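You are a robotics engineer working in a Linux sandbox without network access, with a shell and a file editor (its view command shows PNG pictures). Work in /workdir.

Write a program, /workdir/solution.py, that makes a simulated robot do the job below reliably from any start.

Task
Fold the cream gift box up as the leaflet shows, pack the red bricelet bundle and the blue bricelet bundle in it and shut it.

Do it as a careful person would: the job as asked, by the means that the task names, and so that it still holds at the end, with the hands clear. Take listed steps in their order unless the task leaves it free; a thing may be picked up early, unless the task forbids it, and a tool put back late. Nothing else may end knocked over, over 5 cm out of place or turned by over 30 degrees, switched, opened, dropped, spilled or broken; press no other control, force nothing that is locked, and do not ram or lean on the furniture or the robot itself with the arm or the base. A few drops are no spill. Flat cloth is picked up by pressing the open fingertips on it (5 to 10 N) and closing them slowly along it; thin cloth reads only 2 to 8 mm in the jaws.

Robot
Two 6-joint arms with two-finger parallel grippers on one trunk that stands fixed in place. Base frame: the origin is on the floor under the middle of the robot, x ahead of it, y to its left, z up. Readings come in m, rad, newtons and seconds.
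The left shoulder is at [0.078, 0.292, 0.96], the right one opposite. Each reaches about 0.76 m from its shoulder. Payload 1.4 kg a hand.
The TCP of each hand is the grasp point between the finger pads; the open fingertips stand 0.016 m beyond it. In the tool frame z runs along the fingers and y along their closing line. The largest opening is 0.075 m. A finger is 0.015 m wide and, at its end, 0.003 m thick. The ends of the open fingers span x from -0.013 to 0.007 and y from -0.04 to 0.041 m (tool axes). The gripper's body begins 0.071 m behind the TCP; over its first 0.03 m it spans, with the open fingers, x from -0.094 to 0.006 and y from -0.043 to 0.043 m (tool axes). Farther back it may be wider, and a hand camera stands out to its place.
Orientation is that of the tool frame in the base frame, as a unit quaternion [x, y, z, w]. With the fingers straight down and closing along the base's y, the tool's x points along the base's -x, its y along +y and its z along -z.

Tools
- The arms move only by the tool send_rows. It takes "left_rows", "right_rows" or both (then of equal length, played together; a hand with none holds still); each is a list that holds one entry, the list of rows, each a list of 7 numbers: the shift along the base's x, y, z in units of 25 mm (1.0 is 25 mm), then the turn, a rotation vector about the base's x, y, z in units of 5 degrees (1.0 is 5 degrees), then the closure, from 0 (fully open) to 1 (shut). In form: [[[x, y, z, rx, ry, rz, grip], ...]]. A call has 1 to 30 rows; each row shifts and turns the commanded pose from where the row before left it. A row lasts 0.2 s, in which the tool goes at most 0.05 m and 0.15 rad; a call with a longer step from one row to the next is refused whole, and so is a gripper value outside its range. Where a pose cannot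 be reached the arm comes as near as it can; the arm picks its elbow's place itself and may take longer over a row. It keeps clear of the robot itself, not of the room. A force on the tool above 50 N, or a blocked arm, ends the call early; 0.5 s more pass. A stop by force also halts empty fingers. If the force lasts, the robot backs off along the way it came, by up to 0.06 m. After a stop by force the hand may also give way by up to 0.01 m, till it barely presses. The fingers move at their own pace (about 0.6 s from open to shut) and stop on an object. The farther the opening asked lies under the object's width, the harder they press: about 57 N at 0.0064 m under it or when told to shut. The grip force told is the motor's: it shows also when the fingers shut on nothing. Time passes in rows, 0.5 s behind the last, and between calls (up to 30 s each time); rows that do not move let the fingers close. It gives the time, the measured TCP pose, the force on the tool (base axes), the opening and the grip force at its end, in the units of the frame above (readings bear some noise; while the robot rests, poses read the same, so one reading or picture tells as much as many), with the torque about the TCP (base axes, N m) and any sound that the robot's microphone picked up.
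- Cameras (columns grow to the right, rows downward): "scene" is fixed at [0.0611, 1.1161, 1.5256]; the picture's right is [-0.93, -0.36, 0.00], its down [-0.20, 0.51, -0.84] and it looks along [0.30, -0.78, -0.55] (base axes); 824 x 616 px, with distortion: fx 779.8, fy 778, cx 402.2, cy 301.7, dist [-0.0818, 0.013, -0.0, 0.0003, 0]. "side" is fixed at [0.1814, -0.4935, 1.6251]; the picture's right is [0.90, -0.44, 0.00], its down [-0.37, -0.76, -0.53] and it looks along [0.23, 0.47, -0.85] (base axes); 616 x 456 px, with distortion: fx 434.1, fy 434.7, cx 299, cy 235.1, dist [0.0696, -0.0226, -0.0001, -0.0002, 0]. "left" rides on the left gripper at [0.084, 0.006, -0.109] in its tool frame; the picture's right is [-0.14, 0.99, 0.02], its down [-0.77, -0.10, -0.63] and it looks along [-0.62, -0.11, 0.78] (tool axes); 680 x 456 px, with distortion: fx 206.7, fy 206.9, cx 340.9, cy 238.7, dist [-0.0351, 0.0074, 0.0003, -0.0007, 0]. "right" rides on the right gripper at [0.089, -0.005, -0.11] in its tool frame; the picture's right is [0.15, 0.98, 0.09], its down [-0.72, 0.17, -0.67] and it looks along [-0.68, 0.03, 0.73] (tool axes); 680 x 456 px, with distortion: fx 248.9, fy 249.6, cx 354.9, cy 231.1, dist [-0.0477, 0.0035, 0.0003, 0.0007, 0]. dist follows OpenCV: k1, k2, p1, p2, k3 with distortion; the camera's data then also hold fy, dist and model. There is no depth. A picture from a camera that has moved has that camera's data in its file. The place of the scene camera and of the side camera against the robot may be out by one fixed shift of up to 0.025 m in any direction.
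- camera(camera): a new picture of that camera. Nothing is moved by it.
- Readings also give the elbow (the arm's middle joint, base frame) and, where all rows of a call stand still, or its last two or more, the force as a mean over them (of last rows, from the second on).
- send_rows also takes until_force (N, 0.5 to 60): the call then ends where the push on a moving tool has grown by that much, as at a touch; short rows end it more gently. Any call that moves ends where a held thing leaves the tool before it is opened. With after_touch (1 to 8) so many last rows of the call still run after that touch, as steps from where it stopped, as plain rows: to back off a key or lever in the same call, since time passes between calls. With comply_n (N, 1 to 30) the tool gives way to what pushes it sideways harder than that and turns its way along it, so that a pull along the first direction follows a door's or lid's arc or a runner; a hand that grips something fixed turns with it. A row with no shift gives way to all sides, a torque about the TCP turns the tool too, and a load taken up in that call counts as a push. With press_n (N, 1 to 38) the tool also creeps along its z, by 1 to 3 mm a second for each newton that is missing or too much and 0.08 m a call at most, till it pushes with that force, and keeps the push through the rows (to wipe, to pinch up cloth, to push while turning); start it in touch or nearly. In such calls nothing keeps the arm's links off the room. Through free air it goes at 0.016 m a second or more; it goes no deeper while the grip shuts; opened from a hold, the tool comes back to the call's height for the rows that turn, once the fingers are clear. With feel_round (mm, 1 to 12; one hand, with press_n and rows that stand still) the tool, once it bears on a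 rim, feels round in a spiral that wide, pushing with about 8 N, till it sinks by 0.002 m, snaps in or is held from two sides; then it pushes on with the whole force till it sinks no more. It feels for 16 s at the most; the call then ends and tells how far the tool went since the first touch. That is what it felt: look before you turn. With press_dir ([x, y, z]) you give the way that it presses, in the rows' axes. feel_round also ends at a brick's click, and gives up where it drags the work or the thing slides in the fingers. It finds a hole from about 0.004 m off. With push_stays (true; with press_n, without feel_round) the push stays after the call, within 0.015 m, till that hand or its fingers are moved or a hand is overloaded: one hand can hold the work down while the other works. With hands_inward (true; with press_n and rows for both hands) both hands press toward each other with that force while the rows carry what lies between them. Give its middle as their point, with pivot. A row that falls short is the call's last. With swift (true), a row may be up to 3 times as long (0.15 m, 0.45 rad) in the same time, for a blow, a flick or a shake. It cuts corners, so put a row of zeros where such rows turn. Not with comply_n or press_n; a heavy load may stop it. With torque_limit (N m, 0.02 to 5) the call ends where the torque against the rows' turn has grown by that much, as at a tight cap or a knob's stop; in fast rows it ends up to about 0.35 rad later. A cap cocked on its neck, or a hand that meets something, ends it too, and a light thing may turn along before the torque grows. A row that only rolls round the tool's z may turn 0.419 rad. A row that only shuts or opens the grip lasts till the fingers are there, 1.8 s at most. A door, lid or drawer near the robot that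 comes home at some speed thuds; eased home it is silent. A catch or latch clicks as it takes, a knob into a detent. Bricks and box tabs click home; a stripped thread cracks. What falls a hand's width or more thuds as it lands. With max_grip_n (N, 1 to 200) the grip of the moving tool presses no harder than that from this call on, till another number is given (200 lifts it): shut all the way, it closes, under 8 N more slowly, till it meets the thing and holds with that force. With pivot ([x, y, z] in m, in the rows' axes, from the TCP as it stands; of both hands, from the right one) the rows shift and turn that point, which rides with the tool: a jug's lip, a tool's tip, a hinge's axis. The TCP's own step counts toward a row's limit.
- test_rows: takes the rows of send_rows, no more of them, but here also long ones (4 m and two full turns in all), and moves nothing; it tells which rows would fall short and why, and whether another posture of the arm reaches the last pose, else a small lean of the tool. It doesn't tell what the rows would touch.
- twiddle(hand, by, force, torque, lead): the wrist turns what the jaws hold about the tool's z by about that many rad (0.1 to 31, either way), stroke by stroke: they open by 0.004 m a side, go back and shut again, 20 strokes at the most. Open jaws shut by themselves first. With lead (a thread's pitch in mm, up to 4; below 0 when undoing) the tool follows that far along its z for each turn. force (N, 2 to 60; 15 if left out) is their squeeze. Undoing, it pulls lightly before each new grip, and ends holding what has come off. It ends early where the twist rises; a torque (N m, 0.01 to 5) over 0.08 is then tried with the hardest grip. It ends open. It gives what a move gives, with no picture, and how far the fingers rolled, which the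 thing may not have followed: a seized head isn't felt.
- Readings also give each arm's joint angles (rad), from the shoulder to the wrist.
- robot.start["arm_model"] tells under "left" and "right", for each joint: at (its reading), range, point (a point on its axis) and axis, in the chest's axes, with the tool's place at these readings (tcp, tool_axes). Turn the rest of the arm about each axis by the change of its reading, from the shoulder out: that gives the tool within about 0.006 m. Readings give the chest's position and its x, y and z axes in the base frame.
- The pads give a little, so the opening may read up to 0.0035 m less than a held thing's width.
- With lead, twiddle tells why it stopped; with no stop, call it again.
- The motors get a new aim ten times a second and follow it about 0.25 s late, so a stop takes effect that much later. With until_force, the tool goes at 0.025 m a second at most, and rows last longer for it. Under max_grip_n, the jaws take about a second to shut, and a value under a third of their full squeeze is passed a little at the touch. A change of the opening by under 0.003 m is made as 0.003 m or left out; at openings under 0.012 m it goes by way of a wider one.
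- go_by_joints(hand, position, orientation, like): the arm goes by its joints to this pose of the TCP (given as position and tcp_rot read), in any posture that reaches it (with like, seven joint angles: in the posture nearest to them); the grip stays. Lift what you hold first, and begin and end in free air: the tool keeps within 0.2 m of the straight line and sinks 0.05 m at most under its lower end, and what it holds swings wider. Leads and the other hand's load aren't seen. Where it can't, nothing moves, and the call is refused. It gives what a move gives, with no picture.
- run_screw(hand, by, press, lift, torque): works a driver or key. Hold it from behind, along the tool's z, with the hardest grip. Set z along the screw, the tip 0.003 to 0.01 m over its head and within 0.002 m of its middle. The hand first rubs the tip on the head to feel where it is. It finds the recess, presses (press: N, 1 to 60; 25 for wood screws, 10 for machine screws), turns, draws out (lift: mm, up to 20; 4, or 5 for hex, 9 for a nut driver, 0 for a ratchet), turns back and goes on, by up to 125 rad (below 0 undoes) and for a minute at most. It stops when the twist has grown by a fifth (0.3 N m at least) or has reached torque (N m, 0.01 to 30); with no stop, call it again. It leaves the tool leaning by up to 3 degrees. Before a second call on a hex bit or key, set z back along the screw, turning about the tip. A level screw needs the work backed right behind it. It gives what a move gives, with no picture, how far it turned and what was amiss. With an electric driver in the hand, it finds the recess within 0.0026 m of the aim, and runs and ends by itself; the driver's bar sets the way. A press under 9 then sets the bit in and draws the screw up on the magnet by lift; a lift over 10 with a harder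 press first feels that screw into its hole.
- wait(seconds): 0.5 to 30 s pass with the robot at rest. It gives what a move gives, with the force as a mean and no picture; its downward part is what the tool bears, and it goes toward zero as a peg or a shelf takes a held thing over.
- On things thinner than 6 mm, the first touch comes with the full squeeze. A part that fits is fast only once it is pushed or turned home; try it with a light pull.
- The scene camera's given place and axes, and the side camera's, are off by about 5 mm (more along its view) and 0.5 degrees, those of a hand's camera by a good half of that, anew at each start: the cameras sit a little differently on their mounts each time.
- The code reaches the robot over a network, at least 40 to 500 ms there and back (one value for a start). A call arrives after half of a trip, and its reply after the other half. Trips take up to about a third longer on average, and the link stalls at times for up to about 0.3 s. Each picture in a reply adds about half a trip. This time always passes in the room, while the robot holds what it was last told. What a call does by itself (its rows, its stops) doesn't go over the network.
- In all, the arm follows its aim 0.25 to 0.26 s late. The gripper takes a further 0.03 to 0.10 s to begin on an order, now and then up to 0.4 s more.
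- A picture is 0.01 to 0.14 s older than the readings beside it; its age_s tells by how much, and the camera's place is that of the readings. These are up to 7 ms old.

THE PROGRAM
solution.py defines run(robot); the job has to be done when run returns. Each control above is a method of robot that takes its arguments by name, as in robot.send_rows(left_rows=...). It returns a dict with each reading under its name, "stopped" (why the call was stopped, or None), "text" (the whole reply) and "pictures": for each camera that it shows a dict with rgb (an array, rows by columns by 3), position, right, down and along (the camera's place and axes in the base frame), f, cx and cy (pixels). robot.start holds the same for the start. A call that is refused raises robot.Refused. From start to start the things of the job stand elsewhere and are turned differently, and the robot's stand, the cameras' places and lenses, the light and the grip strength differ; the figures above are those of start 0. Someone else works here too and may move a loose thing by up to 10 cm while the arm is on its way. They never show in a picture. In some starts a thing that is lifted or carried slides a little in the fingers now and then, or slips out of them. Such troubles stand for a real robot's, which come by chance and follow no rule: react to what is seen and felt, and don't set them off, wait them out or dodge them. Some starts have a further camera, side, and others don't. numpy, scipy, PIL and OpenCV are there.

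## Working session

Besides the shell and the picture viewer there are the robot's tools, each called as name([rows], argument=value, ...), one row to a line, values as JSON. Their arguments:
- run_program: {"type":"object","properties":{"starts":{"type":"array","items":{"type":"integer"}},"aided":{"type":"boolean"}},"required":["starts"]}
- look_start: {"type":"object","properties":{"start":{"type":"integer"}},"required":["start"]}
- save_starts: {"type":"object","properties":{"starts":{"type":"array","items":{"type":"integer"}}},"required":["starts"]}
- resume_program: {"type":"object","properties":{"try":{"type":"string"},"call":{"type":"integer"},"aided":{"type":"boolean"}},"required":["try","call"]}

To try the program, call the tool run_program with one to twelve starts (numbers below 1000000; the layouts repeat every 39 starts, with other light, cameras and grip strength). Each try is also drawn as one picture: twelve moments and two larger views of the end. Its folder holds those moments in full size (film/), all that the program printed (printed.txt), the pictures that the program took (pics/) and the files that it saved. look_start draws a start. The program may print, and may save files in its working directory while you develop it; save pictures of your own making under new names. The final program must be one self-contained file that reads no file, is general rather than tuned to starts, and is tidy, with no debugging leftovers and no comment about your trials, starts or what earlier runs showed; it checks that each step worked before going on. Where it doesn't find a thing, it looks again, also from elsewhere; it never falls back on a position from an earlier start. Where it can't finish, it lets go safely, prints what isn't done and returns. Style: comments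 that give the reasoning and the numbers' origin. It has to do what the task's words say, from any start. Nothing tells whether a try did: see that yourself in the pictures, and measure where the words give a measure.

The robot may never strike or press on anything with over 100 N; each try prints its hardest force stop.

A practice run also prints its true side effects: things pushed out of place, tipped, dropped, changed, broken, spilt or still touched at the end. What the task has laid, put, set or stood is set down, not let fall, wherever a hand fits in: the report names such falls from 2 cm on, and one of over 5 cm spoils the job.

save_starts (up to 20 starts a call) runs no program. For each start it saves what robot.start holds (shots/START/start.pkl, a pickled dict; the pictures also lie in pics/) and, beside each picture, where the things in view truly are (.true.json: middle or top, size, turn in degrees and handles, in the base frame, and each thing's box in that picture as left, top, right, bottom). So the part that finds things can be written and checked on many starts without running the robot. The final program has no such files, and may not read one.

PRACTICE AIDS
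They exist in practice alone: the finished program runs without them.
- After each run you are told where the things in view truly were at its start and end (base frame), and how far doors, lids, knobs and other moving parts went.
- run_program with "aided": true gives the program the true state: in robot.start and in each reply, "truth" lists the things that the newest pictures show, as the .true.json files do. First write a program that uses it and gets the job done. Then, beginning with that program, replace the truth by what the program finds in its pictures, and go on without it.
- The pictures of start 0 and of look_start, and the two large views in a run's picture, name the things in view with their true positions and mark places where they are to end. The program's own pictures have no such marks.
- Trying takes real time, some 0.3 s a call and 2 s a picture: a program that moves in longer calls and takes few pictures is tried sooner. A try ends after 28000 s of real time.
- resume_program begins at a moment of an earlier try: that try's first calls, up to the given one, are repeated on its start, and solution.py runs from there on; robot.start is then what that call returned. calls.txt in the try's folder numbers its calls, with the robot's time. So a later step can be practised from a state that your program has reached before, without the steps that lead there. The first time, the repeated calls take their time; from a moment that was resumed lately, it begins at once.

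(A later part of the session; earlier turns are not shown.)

```bash
cd /workdir && ls && wc -l src/* dev/* && cat src/h_job.py
```

```text
__pycache__
dev
mk.sh
pics
runs
shots
solution.py
src
start0
tmp
    97 src/a_head.py
   332 src/b_arm.py
   183 src/c_box.py
   348 src/d_see.py
   139 src/e_table.py
   135 src/f_bench.py
   484 src/g_fold.py
   382 src/h_job.py
     1 dev/cal.py
    19 dev/e1.py
    22 dev/e10.py
     7 dev/e11.py
    12 dev/e12.py
   114 dev/e13.py
    17 dev/e14.py
    19 dev/e2.py
    25 dev/e3.py
    15 dev/e4.py
    29 dev/e5.py
    26 dev/e6.py
    31 dev/e7.py
     9 dev/e8.py
     9 dev/e9.py
    29 dev/ik.py
   144 dev/motion.py
    79 dev/ops.py
    32 dev/wrap.py
     7 dev/x1.py
    60 dev/x2.py
    65 dev/x3.py
  2871 total
# --------------------------------------------------------------------------------------
# The job
# --------------------------------------------------------------------------------------

class Step(NamedTuple):
    name: str
    act: object       # makes the moves
    done: object      # tells, after a look, whether they worked
    creases: list     # the creases to measure in that look, with the angles they may have
    poses: list       # (role, tip, axes): the poses that are hardest to reach
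    rests: list       # places that need the table under them
    room: np.ndarray  # places that have to be free of other things


class Planner:
    """Chooses where the box is to lie for each step: it is too long for any one place to do."""

    SHIFT_COST = 0.4   # sliding the box is worth it for this much less strain

    def __init__(self, bench, steps):
        self.bench, self.steps = bench, steps
        grid = np.array(list(product(span(0.28, 0.56, 0.01), span(-0.32, 0.14, 0.02), span(-30, 30, 5))))
        self.centres = grid * [1, bench.box.way, 0] + UP * bench.table.height
        self.yaws = grid[:, 2]
        self.costs = [self.cost(step, self.centres, self.yaws) for step in steps]

    def placed(self, points, centres, yaws):
        return centres[..., None, :] + np.array(points) @ self.bench.box.axes_at(yaws).swapaxes(-1, -2)

    def cost(self, step, centres, yaws):
        box, table = self.bench.box, self.bench.table
        turns = box.axes_at(yaws)
        cost = 0.1 * (yaws / 30)**2 + (yaws / 28)**4
        for role, tip, axes in step.poses:
            cost += self.bench.hands[role].hand.strain(centres + turns @ tip, turns @ axes * [1, box.way, 1])
        inside = table.inside[map_cells(self.placed(step.rests, centres, yaws))].min(axis=1)
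        free = table.free[map_cells(self.placed(step.room, centres, yaws))].min(axis=1)
        return cost + 4 * np.maximum(0, 1 - inside / 0.03)**2 + 10 * np.maximum(0, 1 - free / 0.02)**2

    def plan(self, first):
        """Centre and yaw for each step from `first` on; None for as long as the box may stay."""
        box = self.bench.box
        centres, yaws = np.vstack([self.centres, box.centre]), np.r_[self.yaws, box.yaw]
        to_go = [np.zeros(len(yaws))]
        for step, cost in zip(self.steps[first:][::-1], self.costs[first:][::-1]):
            cost = np.r_[cost, self.cost(step, centres[-1:], yaws[-1:])]
            to_go.append(cost + np.minimum(to_go[-1], to_go[-1].min() + self.SHIFT_COST))
        choice, plan = -1, []
        for cost in to_go[:0:-1]:
            if cost[choice] > cost.min() + self.SHIFT_COST:
                choice = cost.argmin()
            plan.append((centres[choice], yaws[choice]))
        return plan


class Job(Bench):
    """The steps of the job, and the moving of box and bundles between them."""

    side_taken = 0  # the side of the tray that holds the first bundle

    def list_steps(self):
        """The leaflet's steps, with the packing put in before the lid is shut."""
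        box, folds = self.box, Folds(self)
        flat = edge_stations(box.pattern.outline, 0.015)[0] @ box.pattern.outline
        flat = np.vstack([flat, box.pattern.outline])
        walled = flat.copy()
        tray = flat[:, 1] < folds.lid_start + 0.005
        walled[tray, 0] = np.clip(flat[tray, 0], -box.width / 2 - 0.02, box.width / 2 + 0.02)
        locked = np.maximum(walled, at(-1, -box.depth / 2 - 0.02))
        middles = [NONE, at(0, folds.lid_start + 0.06)]
        steps = []

        def add(name, act, done, creases, poses, rests, room):
            low = [tip for _, tip, _ in poses if tip[2] < 0.02]
            steps.append(Step(name, act, done, creases, poses, middles + rests, np.vstack([room, *rests, *low])))

        def within(name, low, high):
            return lambda: low <= box.folds[name] <= high

        def add_panel(name, job, bend, done, room, further=()):
            crease = job.crease
            add(name, partial(folds.fold_over, job, *bend), done, [{job.name: span(0, 120, 2)}, *further],
                [(job.role, crease.at(job.height, 0), job.axes), (1 - job.role, job.held, job.holding)],
                [job.held, crease.at(job.height + 0.02, 0)], room)

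        def upright(side):
            """Ears that stay bent far back tell best that their wall has gone far enough over."""
            return box.folds["wall", side] >= 84 and box.folds["front ear", side] + box.folds["back ear", side] < -45

        for side, name in ((NEAR, "near"), (FAR, "far")):
            # From 135 degrees on the ears lie on the blank and have to be bent back: hence 0.75 N m.
            add_panel(f"the {name} side wall up", folds.wall_job(side), (135, 0.75), partial(upright, side), flat,
                      [{(ear, side): span(-60, 30, 5)} for ear in ("front ear", "back ear")])
        for side, end in ((FAR, 1), (NEAR, 1), (NEAR, -1), (FAR, -1)):
            ear = "back ear" if end > 0 else "front ear", side
            add(f"a {ear[0]} in", partial(folds.ear, side, end), within(ear, 82, 120), [{ear: span(-60, 120, 3)}],
                [(TRAY, *folds.ear_pose(side, end, angle)) for angle in (10, 165)] + [(LID, *folds.ear_holder())],
                [], walled)
        wall, floor = folds.front_grips()
        front = [{"front": span(0, 72, 6), "rim": span(0, 72, 8)}, {"front": span(0, 72, 2)}, {"rim": span(0, 72, 3)}]
        at_rim = TRAY, folds.rim, astride(0)
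        add("the front wall up", folds.bend_front,
            lambda: box.folds["front"] > 15 and box.folds["rim"] > 40, front,
            [(LID, *wall), (LID, *floor), (TRAY, folds.front.at(2 * box.height + 0.03, 0), astride(-45)),
             (TRAY, folds.front.at(1.7 * box.height, 90), astride(-5))], [wall[0]], walled)
        add("the inner wall's tabs home", folds.lock_front, lambda: self.rig.clicks >= 2, [],
            [(LID, *floor), at_rim], [folds.rim], walled)
        lid = [{"back": span(0, 30, 3), "lid": span(-21, 12, 3)}, {"flap": span(0, 120, 2)}]
        add("the back wall up", folds.bend_back, lambda: folds.back_bent, lid,
            [at_rim, (LID, at(0, folds.lid_end + box.height + 0.01), astride(45)),
             (LID, at(0, box.depth / 2, box.height + box.depth), astride(45))], [folds.rim], locked)
        # The flap is left springy, at some 65 degrees: its friction is what keeps the lid shut.
        add_panel("the lid's flap in", folds.flap_job(), (95, 0), within("flap", 48, 120), locked)
        for side, name in ((NEAR, "near"), (FAR, "far")):
            add_panel(f"the lid's {name} wing in", folds.wing_job(side), (135, 0.3),
                      within(("wing", side), 90, 120), locked)
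        for colour in COLOURS:
            add(f"the {colour} bundle packed", partial(self.pack, colour), lambda c=colour: c not in self.bundles, [],
                [(role, at(0.03, 0, 0.06), stance(END[role], END[role] * 10)) for role in (TRAY, LID)], [], locked)
        add("the lid shut", folds.shut, lambda: box.lid_angle > 175,
            [{"back": span(0, 90, 10), "lid": span(0, 96, 6)}, {"lid": span(0, 96, 1.5)}, {"flap": span(20, 90, 10)}],
            [at_rim, (LID, at(0, folds.lid_end + 0.02), astride(45)),
             (LID, at(0, 0, box.height + 0.07), astride(55)),
             (TRAY, at(0, -box.depth / 2, box.height + 0.1), astride(5))], [folds.rim], locked)
        return steps

    def grips(self, centre, yaw):
        """A place for each hand to press on while it slides the box to this pose."""
        box = self.box
        lid_start = box.depth / 2 + box.height
        places = [at(-0.015, 0.01), at(-0.015, lid_start + 0.06)]
        if max(box.folds.values()) < 5:
            places = [at(x, y) for x in (-0.05, 0, 0.05)
                      for y in span(-lid_start - 0.02, lid_start + box.depth, 0.04)]
        places = np.array(places)
        track = np.array([box.to_base(places), places @ box.axes_at(yaw).T + centre])
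        costs = [np.sum(own.hand.strain(track, self.sliding(own.hand))
                        + 20 * (self.table.inside[map_cells(track)] < 0.02), axis=0) for own in self.hands]
        # Side by side, 0.2 m apart, the hands have a good lever and are out of each other's way.
        apart = ((track[:, None, :, 1] - track[:, :, None, 1]) * box.way).min(axis=0)
        lever = norm(places[None] - places[:, None])
        cost = (costs[0][:, None] + costs[1][None] + (np.maximum(0, 0.12 - apart) / 0.05)**2
                + ((lever - 0.22) / 0.1)**2)
        return places[list(np.unravel_index(cost.argmin(), cost.shape))]

    @staticmethod
    def sliding(hand):
        return stance(hand.outward * 0.5 - AHEAD, hand.outward * 32 - AHEAD * 8)

    def next_stage(self, centre, yaw):
        """Poses for one slide toward a goal that keeps the box on the table and off other things."""
        box, table = self.box, self.table
        corners = box.footprint()
        middle = corners.mean(axis=0)
        here, goal = box.to_base(middle), centre + box.axes_at(yaw) @ middle
        direct = here + (goal - here) * min(1, 0.16 / max(norm(goal - here), 1e-6))
        parts = np.linspace(0, 1, 7)
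        best = np.inf, None
        for x, y, share in product(span(-0.08, 0.08, 0.02), span(-0.08, 0.08, 0.02), (1, 0.5, 0)):
            yaws = box.yaw + parts * share * np.clip(yaw - box.yaw, -35, 35)
            middles = here + np.outer(parts, direct + [x, y, 0] - here)
            track = middles[:, None] + (corners - middle) @ box.axes_at(yaws).swapaxes(1, 2)
            free = table.free[map_cells(track)]
            crowding = np.maximum(0, 0.012 - free).sum(axis=1)
            overhang = np.maximum(0, 0.04 - table.inside[map_cells(middles)])
            cost = (norm(middles[-1] - goal) + np.radians(abs(yaw - yaws[-1])) * 0.25
                    + 20 * (crowding.max() - crowding[0] + overhang.max() - overhang[0]))
            if cost < best[0]:
                best = cost, (middles - box.axes_at(yaws) @ middle, yaws, track.reshape(-1, 3))
        return best[1]

    def slide(self, centres, yaws):
        """Press two fingertips on the card and lead it through these poses."""
        box = self.box
        grips = dict(zip((own.hand for own in self.hands), self.grips(centres[-1], yaws[-1])))
        tracks = {hand: centres + box.axes_at(yaws) @ grip for hand, grip in grips.items()}
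        self.rig.deploy({hand: To(track[0] + UP * 0.015, self.sliding(hand), 0.0, over=track[0, 2] + HIGH,
                                  finger=NONE) for hand, track in tracks.items()})
        # The card rubs on the table with about 0.4 of the push.
        self.rig.move({hand: [To(track[0], rows=3), To(push=-UP * 5)]
                       + [To(place, push=unit(place - before) * 2 - UP * 5, rows=3)
                          for before, place in zip(track, track[1:])] for hand, track in tracks.items()})
        box.centre, box.yaw = centres[-1], yaws[-1]
        self.rig.move({hand: [To(hand.tip, push=NONE, rows=3), To(hand.tip + UP * HIGH)] for hand in tracks})

    def make_ready(self, planner, index):
        """Bring the box to where this step can be done, after moving bundles out of the way."""
        box, moved = self.box, []
        for rounds in range(12):
            plan = planner.plan(index)
            rooms = [planner.placed(step.room, *pose) for step, pose in zip(planner.steps[index:], plan)]
            centre, yaw = plan[0]
            needed = np.vstack([rooms[0], box.to_base(box.footprint())])
            # The fingers slip a little in each slide; after many, near enough has to do.
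            there = norm(centre - box.centre) < 0.006 + 0.002 * rounds and abs(yaw - box.yaw) < 2 + rounds / 2
            if not there:
                centres, yaws, swept = self.next_stage(centre, yaw)
                needed = np.vstack([needed, swept])
            in_the_way = [colour for colour, bundle in self.bundles.items() if moved.count(colour) < 2
                          and norm(level(needed[:, None] - bundle.spine())).min() < (0.038 if colour in moved else 0.05)]
            if in_the_way:
                moved.append(in_the_way[0])
                self.put_aside(in_the_way[0], needed, np.vstack(rooms))
            elif there:
                return
            else:
                self.slide(centres, yaws)
            self.look()
        raise Setback("the box does not slide to where it is needed")

    def gripping(self, hand, bundle, height=0.0):
        """Strain and axes of the best way to take a bundle across its band from above."""
        best = np.inf, None
        home = unit(level(hand.arm.shoulder - bundle.centre))
        across = np.cross(UP, bundle.along)
        for camera, lean, roll in product((1, -1), (0, 10, 20, 28), (0, 5)):
            # A lean along the bundle leaves the pads flat on its sides; one across it does not.
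            axes = stance(bundle.along * camera, bundle.along * lean * np.sign(home @ bundle.along)
                          + across * roll * np.sign(home @ across))
            strain = hand.strain(bundle.centre[None] + UP * height, axes)[0] + (lean / 45)**2 + roll / 20
            if strain < best[0]:
                best = strain, axes
        return best

    def rake(self, hand, bundle):
        """Draw a bundle that lies too far out toward the shoulder, with a finger set behind it."""
        home = unit(level(hand.arm.shoulder - bundle.centre))
        across = np.cross(UP, bundle.along)
        pull, half = (across, BUNDLE_WIDTH / 2) if abs(home @ across) > 0.4 else (bundle.along, BUNDLE_LENGTH / 2)
        pull = pull * np.sign(home @ pull)
        camera = np.cross(UP, pull)
        axes = stance(camera * np.sign(camera @ home), home * 32)
        behind = bundle.centre - pull * (half + 0.03) + UP * 0.008
        hand.move(To(behind, axes, 0.0, over=behind[2] + 0.06, finger=NONE), speed=0.15)
        hand.move(To(behind + pull * 0.11), To(behind + pull * 0.09), To(behind + pull * 0.09 + UP * 0.07), speed=0.04)

    def pick(self, colour):
        """Take a bundle, gently. Gives the hand and the bundle as it lay."""
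        for _ in range(5):
            bundle = self.bundles[colour] = self.look_at_bundle(colour, self.bundles[colour].centre)
            hand = self.nearer_hand(bundle.centre)
            strain, axes = self.gripping(hand, bundle)
            if strain > 1.2:
                self.rake(hand, bundle)
                continue
            grip = bundle.centre + UP * GRIP_HEIGHT
            jaws = BUNDLE_WIDTH + 0.016 if self.in_tray(bundle.centre) else WIDE
            hand.move(To(grip + UP * 0.07, axes, WIDE, over=grip[2] + HIGH, finger=NONE), To(rows=1), speed=0.15)
            # It may have been moved while the hand was on its way.
            seen = see_bundle(View(self.rig, hand.name), colour, bundle.centre)
            if not seen or norm(seen.centre - bundle.centre) > 0.007 or abs(seen.along @ bundle.along) < cos(7):
                continue
            hand.move(To(jaws=jaws), To(grip), speed=0.06)
            hand.move(To(jaws=0.0, rows=1), To(rows=8), max_grip_n=GRIP_FORCE)
            NOTE("grip", hand.opening * 1000)
            if self.holds(hand):
                return hand, Bundle(level(hand.tip) + UP * bundle.centre[2], bundle.along)
            self.let_go(hand)
        raise Setback(f"the {colour} bundle could not be taken")

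    @staticmethod
    def holds(hand):
        return abs(hand.opening - BUNDLE_WIDTH) < 0.008

    def let_go(self, hand):
        hand.move(To(jaws=BUNDLE_WIDTH + 0.008, rows=1), To(rows=3))
        hand.move(To(level(hand.aim) + UP * (self.table.height + HIGH)), speed=0.05, max_grip_n=200)

    def carry(self, colour, hand, bundle, goal):
        """Carry the held bundle as low as the box allows, set it down at the goal and let go."""
        start, axes = hand.aim, hand.axes
        end = goal.centre + UP * GRIP_HEIGHT
        parts = np.linspace(0, 1, 21)
        path = start + np.outer(parts, end - start)
        swing = wrapped(heading(goal.along) - heading(bundle.along), 180)
        swing = min((swing - 180, swing, swing + 180), key=lambda swing: abs(swing) / 1000
                    + hand.strain(path, yawed(parts * swing) @ axes).max())
        # Each place on the way has to clear what is within the bundle's reach of it.
        edges = self.box.to_base(self.box.edges(self.box.frames(self.box.folds))[0][0])
        tops = np.where(norm(level(path[:, None] - edges)) < 0.11, edges[:, 2], self.table.height).max(axis=1)
        path[:, 2] = tops + 0.012 + GRIP_HEIGHT
        way = [To(place, yawed(part * swing) @ axes) for place, part in zip(path, parts)]
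        try:
            hand.move(*way, To(rows=1), speed=0.07)
            hand.move(To(hand.aim + 0.8 * level(end - hand.tip)), To(rows=1))
            NOTE("above", hand.opening * 1000)
            hand.move(To(level(hand.aim) + UP * (end[2] - 0.002)), To(rows=1), speed=0.04)
            NOTE("down", hand.opening * 1000)
            if not self.holds(hand):
                raise Setback("the bundle has slipped out of the fingers")
        except Setback:
            if self.holds(hand):
                self.rig.relax()
                hand.move(To(start, axes, over=path[:, 2].max()), speed=0.05)
            raise
        finally:
            self.bundles[colour] = Bundle(level(hand.tip) + UP * goal.centre[2], goal.along)
            self.let_go(hand)

    def put_aside(self, colour, needed, later):
        """Lay a bundle down clear of the places needed now and, if it can be, of those needed later."""
        def room_beside(places):
            blocked = covered([self.box.to_base(self.box.pattern.outline)])
            blocked[map_cells(places)] = True
            return clearance_map(cv2.morphologyEx(blocked.astype(np.uint8), cv2.MORPH_CLOSE, np.ones((61, 61)),
                                                  borderType=cv2.BORDER_CONSTANT, borderValue=0) > 0)

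        hand, bundle = self.pick(colour)
        others = [other.spine() for name, other in self.bundles.items() if name != colour]
        now = np.minimum.reduce([room_beside(np.vstack([needed, *others])), self.table.inside + 0.02, self.table.free])
        room = 4 * np.minimum(now, 0.065) + np.minimum(np.minimum(now, room_beside(later)), 0.09)
        places = MAP[::3, ::3].reshape(-1, 3) + UP * self.table.height
        reach = norm(level(places - hand.arm.shoulder))
        places = places[(reach > 0.25) & (reach < 0.48) & (places[:, 0] > 0.27) & (places @ hand.outward > 0)]
        best = -np.inf, None
        for along in yawed(np.arange(0, 180, 15)) @ AHEAD:
            merit = (room[map_cells(Bundle(places, along).spine())].min(axis=1)
                     - 0.05 * norm(places - bundle.centre) + 0.003 * abs(along @ bundle.along))
            if merit.max() > best[0]:
                best = merit.max(), Bundle(places[merit.argmax()], along)
        NOTE("aside", best[1].centre[:2] * 1000, now[map_cells(best[1].spine())].min() * 1000)
        self.carry(colour, hand, bundle, best[1])

    def in_tray(self, place):
        return np.all(np.abs(self.box.from_base(place)[:2]) < self.box.pattern.size[:2] / 2)

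    def pack(self, colour):
        """Lay a bundle lengthwise in the tray, clear of the side wall where a wing is to go."""
        box = self.box
        hand, bundle = self.pick(colour)
        self.stand_back(but=hand)
        side = -self.side_taken or (FAR if hand is self.hands[TRAY].hand else NEAR)
        place = at(side * (0.25 * box.width - 0.007), 0.006, CARD)
        self.carry(colour, hand, bundle, Bundle(box.to_base(place), box.axes @ Y))
        seen = self.bundles[colour] = self.look_at_bundle(colour, box.to_base(place))
        # Wings and flap can nudge a bundle by a centimetre; the picture is good to half of that.
        off = np.abs(box.from_base(seen.spine()) - place)
        NOTE("packed", (box.from_base(seen.centre) - place)[:2] * 1000, off[:, 0].max() * 1000)
        if off[:, 0].max() < 0.014 and off[1, 1] < 0.018:
            self.side_taken = side
            del self.bundles[colour]

    def attempt(self, name, action, tries):
        """Try an action till it tells that it has worked; after each failure, free the hands."""
        for again in range(tries):
            try:
                if action(again):
                    return True
                print(f"{name}: not yet as it should be")
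            except (Setback, self.rig.robot.Refused) as trouble:
                print(f"{name}: {trouble}")
                self.rig.free_hands(self.table.height + 0.12 if self.table else 0.95)
        return False

    def do_step(self, planner, index, again):
        step = planner.steps[index]
        if again:
            self.look(*step.creases)
            if step.done():
                return True
        self.make_ready(planner, index)
        step.act()
        self.look(*step.creases)
        return step.done()

    def work(self):
        """Do the steps in their order. Gives the names of those that are not done."""
        if not self.attempt("the survey", lambda again: self.survey(), 3):
            return ["all of the job, as the blank and the bundles were not found"]
        planner = Planner(self, self.list_steps())
        for index, step in enumerate(planner.steps):
            if not self.attempt(step.name, partial(self.do_step, planner, index), 6):
                return [step.name for step in planner.steps[index:]]
        return []


def run(robot):
    job = Job(robot)
    undone = job.work()
    with suppress(Setback, robot.Refused):
        job.stand_back()
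    print("Not done: " + "; ".join(undone) if undone else "The box is folded, packed and shut.")
```

```bash
cd /workdir && cat src/g_fold.py
```

```text
# --------------------------------------------------------------------------------------
# The folds. All places and directions here are in the frame of the box.
# --------------------------------------------------------------------------------------

X, Y = AHEAD, LEFT
SPRING_BACK = 0.58        # let go, a crease keeps this much of the angle at which it was held
END = {TRAY: -Y, LID: Y}  # each hand leans toward its own end, away from the other hand


def at(x, y, z=0.0):
    return np.array([x, y, z])


def holding(role, lean=41, inward=8):
    """The gripper's body, which stands out opposite the camera, turns away from the other hand."""
    return stance(-END[role] * 0.3 - X, END[role] * lean - X * inward)


def astride(lean):
    """The jaws open along y, and the wrist leans along y by this angle."""
    return tipped(Y * lean) @ stance(-X, -X * 6)


def scooping(out, side, lean):
    """The flat pad of the outer finger faces a panel's edge, undercutting it by 6 degrees."""
    return tipped(out * 6) @ stance(side, side * lean)


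class Crease(NamedTuple):
    """A crease seen along its line; angles count from the flat panel upward."""
    hinge: np.ndarray
    out: np.ndarray

    def ray(self, angle):
        return self.out * cos(angle) + UP * sin(angle)

    def at(self, radius, angle):
        return self.hinge + radius * self.ray(angle)

    def radius(self, point):
        return np.hypot((point - self.hinge) @ UP, (point - self.hinge) @ self.out)

    def angle(self, point):
        return 90 - heading([(point - self.hinge) @ UP, (point - self.hinge) @ self.out])


class PanelJob(NamedTuple):
    """A panel that lies flat on the table, and how the hands stand to fold it."""
    name: object
    role: int              # the hand that folds it
    crease: Crease
    height: float          # from the crease to the panel's edge
    axes: np.ndarray
    held: np.ndarray       # where the other hand holds the blank down
    holding: np.ndarray


class Folds:
    """The hands' moves for each fold.

    A fresh crease gives at about 0.25 N m, which is 5 N at a wall's edge, and is soft after
    that. As it springs back, a wall that is to stand upright has to be bent to 155 degrees or
    more, and held there for two seconds. Each move leaves the folds that it expects in the
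    model of the box, for the next look to check.
    """

    def __init__(self, bench):
        self.rig, self.box, self.hands = bench.rig, bench.box, bench.hands
        self.width, self.depth, self.height = self.box.pattern.size
        self.lid_start = self.depth / 2 + self.height
        self.lid_length = self.depth - 0.01
        self.lid_end = self.lid_start + self.lid_length
        self.flap = self.height - 0.009
        self.front = Crease(at(-0.008, -self.depth / 2, CARD / 2), -Y)
        self.back = Crease(at(-0.008, self.depth / 2), Y)
        self.back_bent = False
        self.lid_hinge = Crease(self.back.at(self.height, 90), Y)
        self.rim = at(-0.008, (RIM - self.depth) / 2, self.height)

    def together(self, ways, **options):
        self.rig.move({own.hand: map(own.to_base, way) for own, way in ways.items()}, **options)

    def approach(self, goals):
        """Bring the hands over all walls to these waypoints."""
        self.rig.deploy({own.hand: own.to_base(goal._replace(over=goal.over or HIGH))
                         for own, goal in goals.items()})

    @staticmethod
    def above(place, axes):
        """The shut fingers, ready to press on a place."""
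        return To(place + UP * 0.015, axes, 0.0, finger=NONE)

    @staticmethod
    def hold(hand, place, force):
        hand.move(To(place - UP * 0.002), To(push=-UP * force), speed=0.03)

    def withdraw(self):
        """Take the push off gently where the tips have got to, and go straight up."""
        self.together({hand: [To(hand.tip, push=NONE, rows=7),
                              To(level(hand.tip) + UP * max(HIGH, hand.tip[2]))] for hand in self.hands})

    @staticmethod
    def check_pinch(hand, thickness=CARD):
        """The pads give by a millimetre or so."""
        if abs(hand.hand.opening + 0.001 - thickness) > 0.5 * thickness:
            raise Setback(f"the jaws closed to {hand.hand.opening * 1000:.1f} mm")

    @staticmethod
    def before_edge(crease, height, axes):
        """The outer finger before a panel's edge, while the inner one spans the panel."""
        return To(crease.at(height + 0.011, 0) + UP * 0.012, axes, height + 0.02, over=HIGH, finger=crease.out)

    @staticmethod
    def touch_down(worker, crease):
        """Set the finger on the table. Gives the crease at the table's height as it was felt."""
        worker.move(To(worker.aim - UP * 0.016, rows=5), To(push=-UP * 4, rows=3))
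        return Crease(level(crease.hinge) + UP * worker.tip[2], crease.out)

    def scoop(self, worker, holder, crease, height, force):
        """Break a flat panel's crease by friction: push on its edge toward the crease, and rise.

        Gives the angle at which the panel stays, some 30 degrees back, or 0 if the edge was lost.
        """
        out, held = crease.out, -UP * 26
        # A push that misses the holding finger would spin the blank round it.
        toward = level(holder.aim - worker.tip)
        aside = toward / -(toward @ out) + out
        # Pressed hard on the table, the finger would stick, jump, and hop over the edge.
        self.together({worker: [To(crease.at(height + 0.011, 0), push=-UP * 2.5, rows=2),
                                To(crease.at(height - 0.002, 0), push=(aside - out) * 3 - UP * 2, rows=7),
                                To(push=(aside - out) * 8 - UP * 2, rows=7)],
                       holder: [To(rows=9), To(push=held - (aside - out) * 5, rows=7)]})
        # The push grows with the crease's load. The edge is lost if the blank gives way, so the
        # holding finger answers all of it but the 3 N that the table's friction takes.
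        angle, lift, push = 0.0, -1.5, 8.0
        for _ in range(22):
            if angle < 46:
                push = min(push + 1.2, force)
                self.together({worker: [To(crease.at(height - 0.002, angle + 5), rows=2,
                                           push=crease.ray(angle + 90) * lift + (aside - crease.ray(angle)) * push)],
                               holder: [To(push=held - (aside - out) * (push - 3), rows=2)]})
                before, angle = angle, crease.angle(worker.tip)
                lift += 0.8 if angle - before < 4 else 0.0
        kept = 30 < angle < 75 and crease.radius(worker.tip) < 1.15 * height
        NOTE("scoop", crease.radius(worker.tip) / height, crease.angle(worker.tip), crease.hinge[2] * 1000, lift)
        self.together({worker: [To(worker.tip, push=NONE, rows=8), To(worker.tip + crease.ray(35) * 0.012)],
                       holder: [To(push=held, rows=8)]})
        return max(angle - 30, 10) if kept else 0

    @staticmethod
    def crank(worker, crease, radius, goal, stride, steady=None):
        """Push a panel round to an angle, always square to where the finger has got to.

        A further push is either `steady`, or drags the finger along the panel to its radius.
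        """
        force, angle = 3.0, crease.angle(worker.tip)
        for _ in range(20):
            if angle >= goal:
                return
            drag = crease.ray(angle) * np.clip(500 * (radius - crease.radius(worker.tip)), -4, 4)
            worker.move(To(crease.at(radius, angle + stride), rows=3,
                           push=crease.ray(angle + 100) * force + (drag if steady is None else steady)))
            before, angle = angle, crease.angle(worker.tip)
            if angle - before < 0.4 * stride:
                force = min(force + 1.5, 14)

    def fold_over(self, job, goal, moment=0.0):
        """Bend a panel till the finger is at `goal`, then press it on down with this moment."""
        worker, holder = self.hands[job.role], self.hands[1 - job.role]
        crease, height = job.crease, job.height
        ready = self.before_edge(crease, height, job.axes)
        self.approach({worker: ready, holder: self.above(job.held, job.holding)})
        self.hold(holder, job.held, 26)
        raised = self.box.folds[job.name]
        # The pad holds about half of its push sideways; a slip, too, leaves the crease softer.
        for push in np.array([0.6, 0.66, 0.72]) / height:
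            if raised < 10:
                raised = self.scoop(worker, holder, self.touch_down(worker, crease), height, push)
                worker.move(ready, speed=0.15)
        if raised < 10:
            raise Setback("the finger slips off the panel's edge")
        crease = self.touch_down(worker, crease)
        # The edge now stands off the table and meets the pad 16 mm up; it rolls on the pad
        # till the fingertip lies against the panel.
        radius, lower, first = height - 0.014, 0.016 * crease.ray(82), np.clip(raised, 20, 40)
        self.together({worker: [To(crease.at(height, first) - lower + crease.out * 0.017, push=NONE, rows=3),
                                To(crease.at(height, first) - lower, push=-crease.out * 6, rows=6)]
                       + [To(crease.at(height, angle) - lower, rows=1,
                             jaws=np.interp(angle, [first, 70], [height + 0.02, 0.04]),
                             push=crease.ray(angle + 90) * 4 - crease.ray(angle) * 6 * cos(angle))
                          for angle in span(first + 2, 82, 5)],
                       holder: [To(rows=3), To(push=crease.out * 4 - UP * 26, rows=6)]})
        self.crank(worker, crease, radius, goal, 15 if moment else 8)
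        lever = crease.radius(worker.tip)
        if moment:
            worker.move(To(crease.at(radius, 164), push=crease.ray(254) * min(moment / min(lever, radius), 30)))
        worker.move(To(rows=12))
        NOTE("pressed", crease.angle(worker.tip), lever / height)
        # With the panel under it, the finger stays at least 10 degrees over the floor.
        if crease.angle(worker.tip) < min(goal + 45, 173) and lever < 1.2 * height:
            self.box.folds[job.name] = SPRING_BACK * crease.angle(worker.tip)
        self.together({worker: [To(worker.tip, push=NONE)]
                       + [To(crease.at(radius, angle)) for angle in span(goal - 10, 70, 25)]
                       + [To(crease.at(height + 0.015, 75))],
                       holder: [To(push=-UP * 14, rows=5)]}, speed=0.05)
        self.withdraw()

    def side_job(self, name, role, hinge, height, held):
        """The hands cross when the far panel is folded, so the holding one has to lean more."""
        side = name[1]
        return PanelJob(name, role, Crease(hinge, side * X), height, scooping(side * X, END[role], 24),
                        held, holding(1 - role) if side == FAR else holding(1 - role, 30, -4))

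    def wall_job(self, side):
        return self.side_job(("wall", side), TRAY, at(side * self.width / 2, -0.012), self.height,
                             at(-side * (self.width / 2 - 0.035), 0.02))

    def wing_job(self, side):
        return self.side_job(("wing", side), LID, at(side * (self.width / 2 - 0.0044), self.lid_end - 0.06),
                             self.height - 0.0085, at(-side * (self.width / 2 - 0.04), self.lid_end - 0.085))

    def flap_job(self):
        return PanelJob("flap", LID, Crease(at(0, self.lid_end), Y), self.flap, scooping(Y, -X, 8),
                        at(0, self.lid_start + 0.06), astride(-28))

    def ear_pose(self, side, end, angle, radius=0.04):
        """Tip and axes that pinch an ear from above when it is turned in by this angle."""
        along = end * Y * cos(angle) - side * X * sin(angle)
        corner = at(side * self.width / 2, end * (self.depth / 2 - CARD), self.height - 0.0195)
        return corner + along * radius, stance(side * along)

    def ear_holder(self):
        return at(0, self.lid_start + 0.08), holding(LID, 26)

    def ear(self, side, end):
        worker, holder = self.hands
        name = "back ear" if end > 0 else "front ear", side
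        now = self.box.folds[name]
        first = max(now, 10)
        # The wrist cannot turn as far back as the ear may stand, so the wide jaws gather it in.
        around = self.ear_pose(side, end, max(now, 0.7 * now), 0.033)[0]
        axes = self.ear_pose(side, end, first)[1]
        self.approach({worker: To(around + UP * 0.04, axes, 0.07 if now < 10 else 0.04, finger=NONE),
                       holder: self.above(*self.ear_holder())})
        self.hold(holder, self.ear_holder()[0], 18)
        worker.move(To(around), To(*self.ear_pose(side, end, first, 0.033), 0.025, rows=5),
                    To(*self.ear_pose(side, end, first), rows=2), To(jaws=0.0, rows=3), speed=0.06)
        self.check_pinch(worker)
        worker.move(*(To(*self.ear_pose(side, end, angle), twist=0.07 * side * end, rows=1)
                      for angle in span(first, 165, 7)), To(rows=10))
        NOTE("twist")
        self.check_pinch(worker)
        self.box.folds[name] = SPRING_BACK * 160
        worker.move(*(To(*self.ear_pose(side, end, angle), twist=0.0, rows=1) for angle in span(165, 98, 7)),
                    To(jaws=0.02, rows=3))
        self.withdraw()

    def front_grips(self):
        """Where the lid's hand lifts the near wall, and where it then holds the floor."""
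        return ((at(-self.width / 2, 0.01, self.height - 0.02), stance(Y, Y * 15)),
                (at(0, self.depth / 2 - 0.056), stance(Y, Y * 35)))

    def bend_front(self):
        """Raise front and inner wall as one, and bend the inner wall over the ears.

        This long panel would buckle if it were scooped, so the box is tilted to get under it.
        """
        worker, holder = self.hands
        front, length = self.front, 2 * self.height + 0.005
        (wall, pinching), floor = self.front_grips()
        self.approach({holder: To(wall + UP * 0.04, pinching, 0.045, finger=NONE),
                       worker: To(front.at(length + 0.025, 0) + UP * 0.008, astride(-45), 0.04, finger=-Y)})
        holder.move(To(wall), To(jaws=0.0, rows=4), To(wall + UP * 0.02, tipped(Y * 3) @ pinching, rows=4),
                    speed=0.06)
        NOTE("tilt", holder.hand.opening * 1000)
        worker.move(To(front.at(length - 0.016, 0) + UP * 0.005), speed=0.05)
        holder.move(To(wall + UP * 0.008), To(jaws=0.03, rows=4), To(wall + UP * 0.055), speed=0.06)
        self.approach({holder: self.above(*floor)})
        self.hold(holder, floor[0], 22)
        worker.move(*(To(front.at(length - 0.02, angle), astride(np.interp(angle, [30, 88], [-45, -5])),
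                         push=front.ray(angle + 90) * 3, rows=1) for angle in span(8, 88, 4)))
        NOTE("up")
        top = Crease(front.at(self.height, 90), -Y)
        self.crank(worker, top, 0.036, 188, 15, Y * 3)
        worker.move(To(rows=8))
        NOTE("over")
        worker.move(To(worker.tip, push=NONE),
                    *(To(top.at(0.034, angle) - Y * 0.0002 * (200 - angle)) for angle in span(200, 100, 20)),
                    To(top.at(0.058, 20)))
        self.box.folds.update(front=SPRING_BACK * 88, rim=SPRING_BACK * 88)
        self.withdraw()

    def lock_front(self):
        """Take front and inner wall between the jaws, squeeze them together, press the tabs home."""
        worker, holder = self.hands
        front, radius = self.front, self.height - 0.011
        floor = self.front_grips()[1]
        self.approach({holder: self.above(*floor),
                       worker: To(front.at(self.height + 0.01, 10), astride(-48), WIDE, over=0.11, finger=-Y)})
        self.hold(holder, floor[0], 22)
        # The outer finger raises the front wall while the inner one reaches over the inner wall.
        worker.move(*(To(front.at(radius, angle), push=front.ray(angle + 90) * min(3, angle / 25), rows=1)
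                      for angle in span(12, 84, 6)))
        NOTE("up")
        # The inner fingertip has to pass over that wall's edge and come down on its face: a pad
        # that squeezed the edge would fold the rim up instead of the wall down.
        worker.move(To(front.at(radius, 88), astride(-62), push=Y * 3, rows=5), To(jaws=0.8 * self.height, rows=5),
                    To(rows=3), max_grip_n=20)
        NOTE("shut", worker.hand.opening * 1000)
        worker.move(To(axes=astride(-40), push=Y * 3 - UP * 2, rows=5), To(axes=astride(0), push=Y * 2 - UP * 4, rows=9))
        NOTE("over", worker.hand.opening * 1000)
        force = 3
        for height, jaws in ((0.55 * self.height, 0.7 * self.height), (0.017, 0.55 * self.height)):
            place = front.at(height, 90) - Y * CARD
            worker.move(To(place, jaws=jaws, push=Y * 2 - UP * force, rows=5))
            while worker.tip[2] > height + 0.002 and force < 22:
                force += 3
                worker.move(To(push=Y * 2 - UP * force))
            NOTE("sink", force, worker.hand.opening * 1000)
        # The tabs scrape over the floor; rocking the wall outward lifts them on to their slots.
        push = Y * 2 - UP * 3
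        for rock in (5, 8, 11):
            worker.move(To(place, astride(0), 0.014, push, rows=6, finger=-Y), To(rows=2))
            NOTE("tuck", worker.hand.opening * 1000)
            if worker.hand.opening > 0.03:
                raise Setback("the inner wall does not go down")
            worker.move(To(level(self.rim) + UP * worker.tip[2], jaws=0.0, push=-UP * 4, rows=2, finger=NONE),
                        To(rows=4), To(axes=astride(-rock), push=NONE, rows=4), To(rows=2), max_grip_n=200)
            worker.move(To(axes=astride(2), rows=4))
            NOTE("rock", worker.hand.opening * 1000)
            if worker.hand.opening < RIM + CARD:
                break
            worker.move(To(jaws=0.024, push=push, rows=5))
        else:
            raise Setback("the tabs stick on the floor")
        # A light squeeze keeps the tabs over their slots, while the pad drags the inner wall down.
        worker.move(To(rows=5), max_grip_n=14)
        for force in (14, 22, 28, 33):
            if self.rig.clicks < 2 and worker.tip[2] > CARD:
                worker.move(To(level(worker.aim) + UP * worker.tip[2], push=-UP * force), To(rows=2))
                NOTE("slip", force)
        worker.move(To(level(worker.aim) + UP * worker.tip[2], push=-UP * 3, rows=6))
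        worker.move(To(jaws=WIDE, push=NONE, rows=8), max_grip_n=200)
        NOTE("open")
        kept = 1 if self.rig.clicks >= 2 else SPRING_BACK
        self.box.folds.update(front=kept * 90, rim=kept * 80, inner=kept * 100)
        self.withdraw()

    def bend_back(self):
        """Raise the back wall by pulling the lid up by its flap, and lay it down again.

        The pull keeps the lid straight, so that it is the crease at the floor that gives. To
        get a finger under the flap, the box is tilted by its front wall.
        """
        holder, worker = self.hands
        grip, edge = self.rim - UP * 0.03, at(self.rim[0], self.lid_end + self.flap)
        self.approach({holder: To(grip + UP * 0.05, astride(0), 0.045, over=0.1, finger=NONE),
                       worker: To(edge + at(0, 0.018, 0.008), astride(45), WIDE, finger=Y)})
        tilted = self.front.hinge + tipped(-Y * 7) @ (grip - self.front.hinge)
        holder.move(To(grip), To(jaws=0.0, rows=4), To(tilted, astride(-7), rows=4), speed=0.06)
        NOTE("tilt", holder.hand.opening * 1000)
        slid = Y * (holder.tip - tilted)[1]
        worker.move(To(edge + slid + at(0, -0.018, 0.006), push=-Y), speed=0.05)
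        holder.move(To(grip + slid, astride(0), push=-UP * 10, rows=6))
        NOTE("under")
        self.box.centre, back = self.box.to_base(Y * (holder.tip - grip)[1]), self.back

        def flap(angle):
            return back.at(self.height + self.lid_length, angle) + back.ray(45) * (self.flap - 0.022)

        worker.move(To(flap(12), jaws=0.0, push=NONE, rows=6), To(rows=2))
        NOTE("pinch", worker.hand.opening * 1000)
        self.check_pinch(worker)
        for first, last in ((14, 92), (90, 4)):
            angles, sense = span(first, last, 3), np.sign(last - first)
            self.together({
                worker: [To(flap(a), push=back.ray(a) * 4 + back.ray(a + 90) * sense, rows=1) for a in angles],
                holder: [To(push=-UP * 10 - Y * 3 * cos(a), rows=1) for a in angles]})
            NOTE("arc")
            self.check_pinch(worker)
            self.back_bent = self.back_bent or back.angle(worker.tip) > 75
        self.box.folds.update(back=8, flap=18)
        worker.move(To(flap(1), push=-UP * 2, rows=2), To(rows=8), To(jaws=0.03, push=NONE, rows=4),
                    To(flap(1) + back.ray(45) * 0.05))
        holder.move(To(jaws=0.03, push=NONE, rows=5))
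        self.withdraw()

    def lift_lid(self):
        """Lifted once by the foot of its flap, the lid stays high enough for a finger to get under it."""
        back, length = self.back, self.height + self.lid_length
        self.hands[LID].move(
            To(back.at(length, 3), push=-Y * 2.5),
            *(To(back.at(length, angle), push=back.ray(angle + 90) * 0.5 - back.ray(angle) * 2.5, rows=1)
              for angle in span(5, 50, 2)),
            To(back.at(length + 0.02, 47), push=NONE),
            *(To(back.at(length + 0.04, angle), rows=3) for angle in span(42, 2, 12)), speed=0.05)

    def raise_lid(self):
        """Hold the box down by its rim, and swing back wall and lid up and over with a finger."""
        front_hand, back_hand = self.hands
        back, hinge, radius = self.back, self.lid_hinge, self.lid_length - 0.042
        grip, lying = self.rim - UP * 0.015, self.box.lid_angle < 45
        self.approach({back_hand: To(back.at(self.height + self.lid_length + 0.045, 2), astride(45), 0.0, finger=NONE)})
        if lying:
            # Shutting the jaws on the front wall draws it exactly under the fingertips.
            self.approach({front_hand: To(grip + UP * 0.035, astride(0), 0.03, over=0.1, finger=NONE)})
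            front_hand.move(To(grip), To(jaws=0.0, rows=4), To(rows=1), speed=0.06)
            self.check_pinch(front_hand, RIM + CARD)
            self.box.centre = self.box.to_base(Y * (front_hand.tip - grip)[1])
            front_hand.move(To(jaws=0.03, rows=4))
        self.approach({front_hand: self.above(self.rim, astride(-35))})
        self.hold(front_hand, self.rim, 10)
        if lying:
            self.lift_lid()
        back_hand.move(To(back.at(self.height + radius + 0.022, 2), push=-Y),
                       *(To(back.at(self.height + radius + np.interp(angle, [0, 50], [0.02, 0]), angle),
                            push=back.ray(angle + 90), rows=1) for angle in span(2, 89, 3)))
        NOTE("up")
        back_hand.move(*(To(hinge.at(radius, angle), astride(np.interp(angle, [90, 135], [45, 55])),
                            push=hinge.ray(angle + 90) * 1.5, rows=1) for angle in span(93, 144, 3)))
        NOTE("lid")

    def tuck_flap(self):
        """Take the raised lid's corner between the fingers, and lead the flap in behind the front wall."""
        front_hand, back_hand = self.hands
        hinge = self.lid_hinge

        def on_flap(angle, outside, depth=0.5 * self.flap):
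            return hinge.at(self.lid_length + outside, angle) + hinge.ray(angle + 90) * depth

        # One finger goes before the flap and the other on the lid, which frees the other hand
        # to back the box up.
        front_hand.move(To(front_hand.tip, push=NONE, rows=5), To(front_hand.tip + UP * 0.018),
                        To(self.rim + at(0, -0.05, 0.025)), To(on_flap(145, 0.08, -0.005), finger=-Y),
                        To(on_flap(145, 0.06, -0.005), astride(5), 1.3 * self.flap),
                        To(on_flap(145, 0.035, 0.01)), To(on_flap(148, 0.035)))
        NOTE("straddle")
        stop = self.back.at(self.height - 0.018, 90) + Y * 0.005
        back_hand.move(To(back_hand.aim + hinge.ray(45) * 0.03, push=NONE),
                       To(stop + at(0, 0.03, 0.05), astride(25)), To(stop + Y * 0.025), To(stop, push=-Y * 2))
        front_hand.move(To(on_flap(149, 0.005), push=-hinge.ray(149)), speed=0.03)
        # The flap has to stand at about 107 degrees: at 95 it lands on the rim, and past 120 it
        # loses its spring. With the give of both arms, the finger then reads 13 mm under the lid.
        angle, force = 149.0, 1.0
        for _ in range(45):
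            if front_hand.tip[2] > self.height + CARD + 0.008:
                self.together({front_hand: [To(on_flap(angle, -0.012), astride(154 - angle), rows=2,
                                               push=hinge.ray(angle + 90) - hinge.ray(angle) * force)],
                               back_hand: [To(push=-Y * max(2, 0.85 * force), rows=2)]})
                under = (on_flap(angle, 0) + Y * (back_hand.tip - stop)[1] - front_hand.tip) @ hinge.ray(angle)
                NOTE("bend", angle, force, under * 1000)
                force = np.clip(force + np.clip(150 * (0.0135 - under), -0.6, 0.8), 0, 13)
                angle += 2 if under > 0.012 or force == 13 else 0
        NOTE("in")
        # The hand rolls upright, so that the inner finger takes the lid further down while the
        # outer one lets go of the flap. That one comes down on the rim when the lid is level.
        push = -UP * 4
        front_hand.move(To(push=push + Y * force, rows=2))
        front_hand.move(To(front_hand.aim - Y * 0.004, astride(-3), 1.3 * self.flap + 0.004, push + Y * 2, rows=6))
        NOTE("roll")
        self.together({front_hand: [To(self.rim + at(0, WIDE, CARD), astride(2), WIDE, push / 2, rows=6, finger=Y)],
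                       back_hand: [To(push=NONE, rows=6), To(stop + Y * 0.03, rows=5)]})
        NOTE("free")

    def shut(self):
        """Swing the lid over, tuck its flap in and press it down; a lid that is nearly shut is only pressed."""
        front_hand, back_hand = self.hands
        if self.box.lid_angle < 163:
            self.raise_lid()
            self.tuck_flap()
        else:
            self.approach({front_hand: To(self.rim + at(0, WIDE, 0.04), astride(2), WIDE, over=0.12, finger=Y)})
            front_hand.move(To(self.rim + at(0, WIDE, CARD)), speed=0.03)
        # Nothing stops the lid from sinking into the box, so it is pressed no harder than needed.
        for force in span(3, 12, 1):
            if front_hand.tip[2] > self.height + CARD / 2:
                front_hand.move(To(push=-UP * force))
        front_hand.move(To(rows=10))
        NOTE("pressed")
        # Should the lid spring open, it slides past a finger that rises this high.
        self.approach({back_hand: To(at(0, self.lid_start + 0.09, 0.13), astride(10))})
        front_hand.move(To(front_hand.tip, push=NONE, rows=4), To(front_hand.tip + UP * (self.lid_length + 0.02)))
        NOTE("left")
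        self.box.folds.update(back=90, lid=90, flap=90)
```

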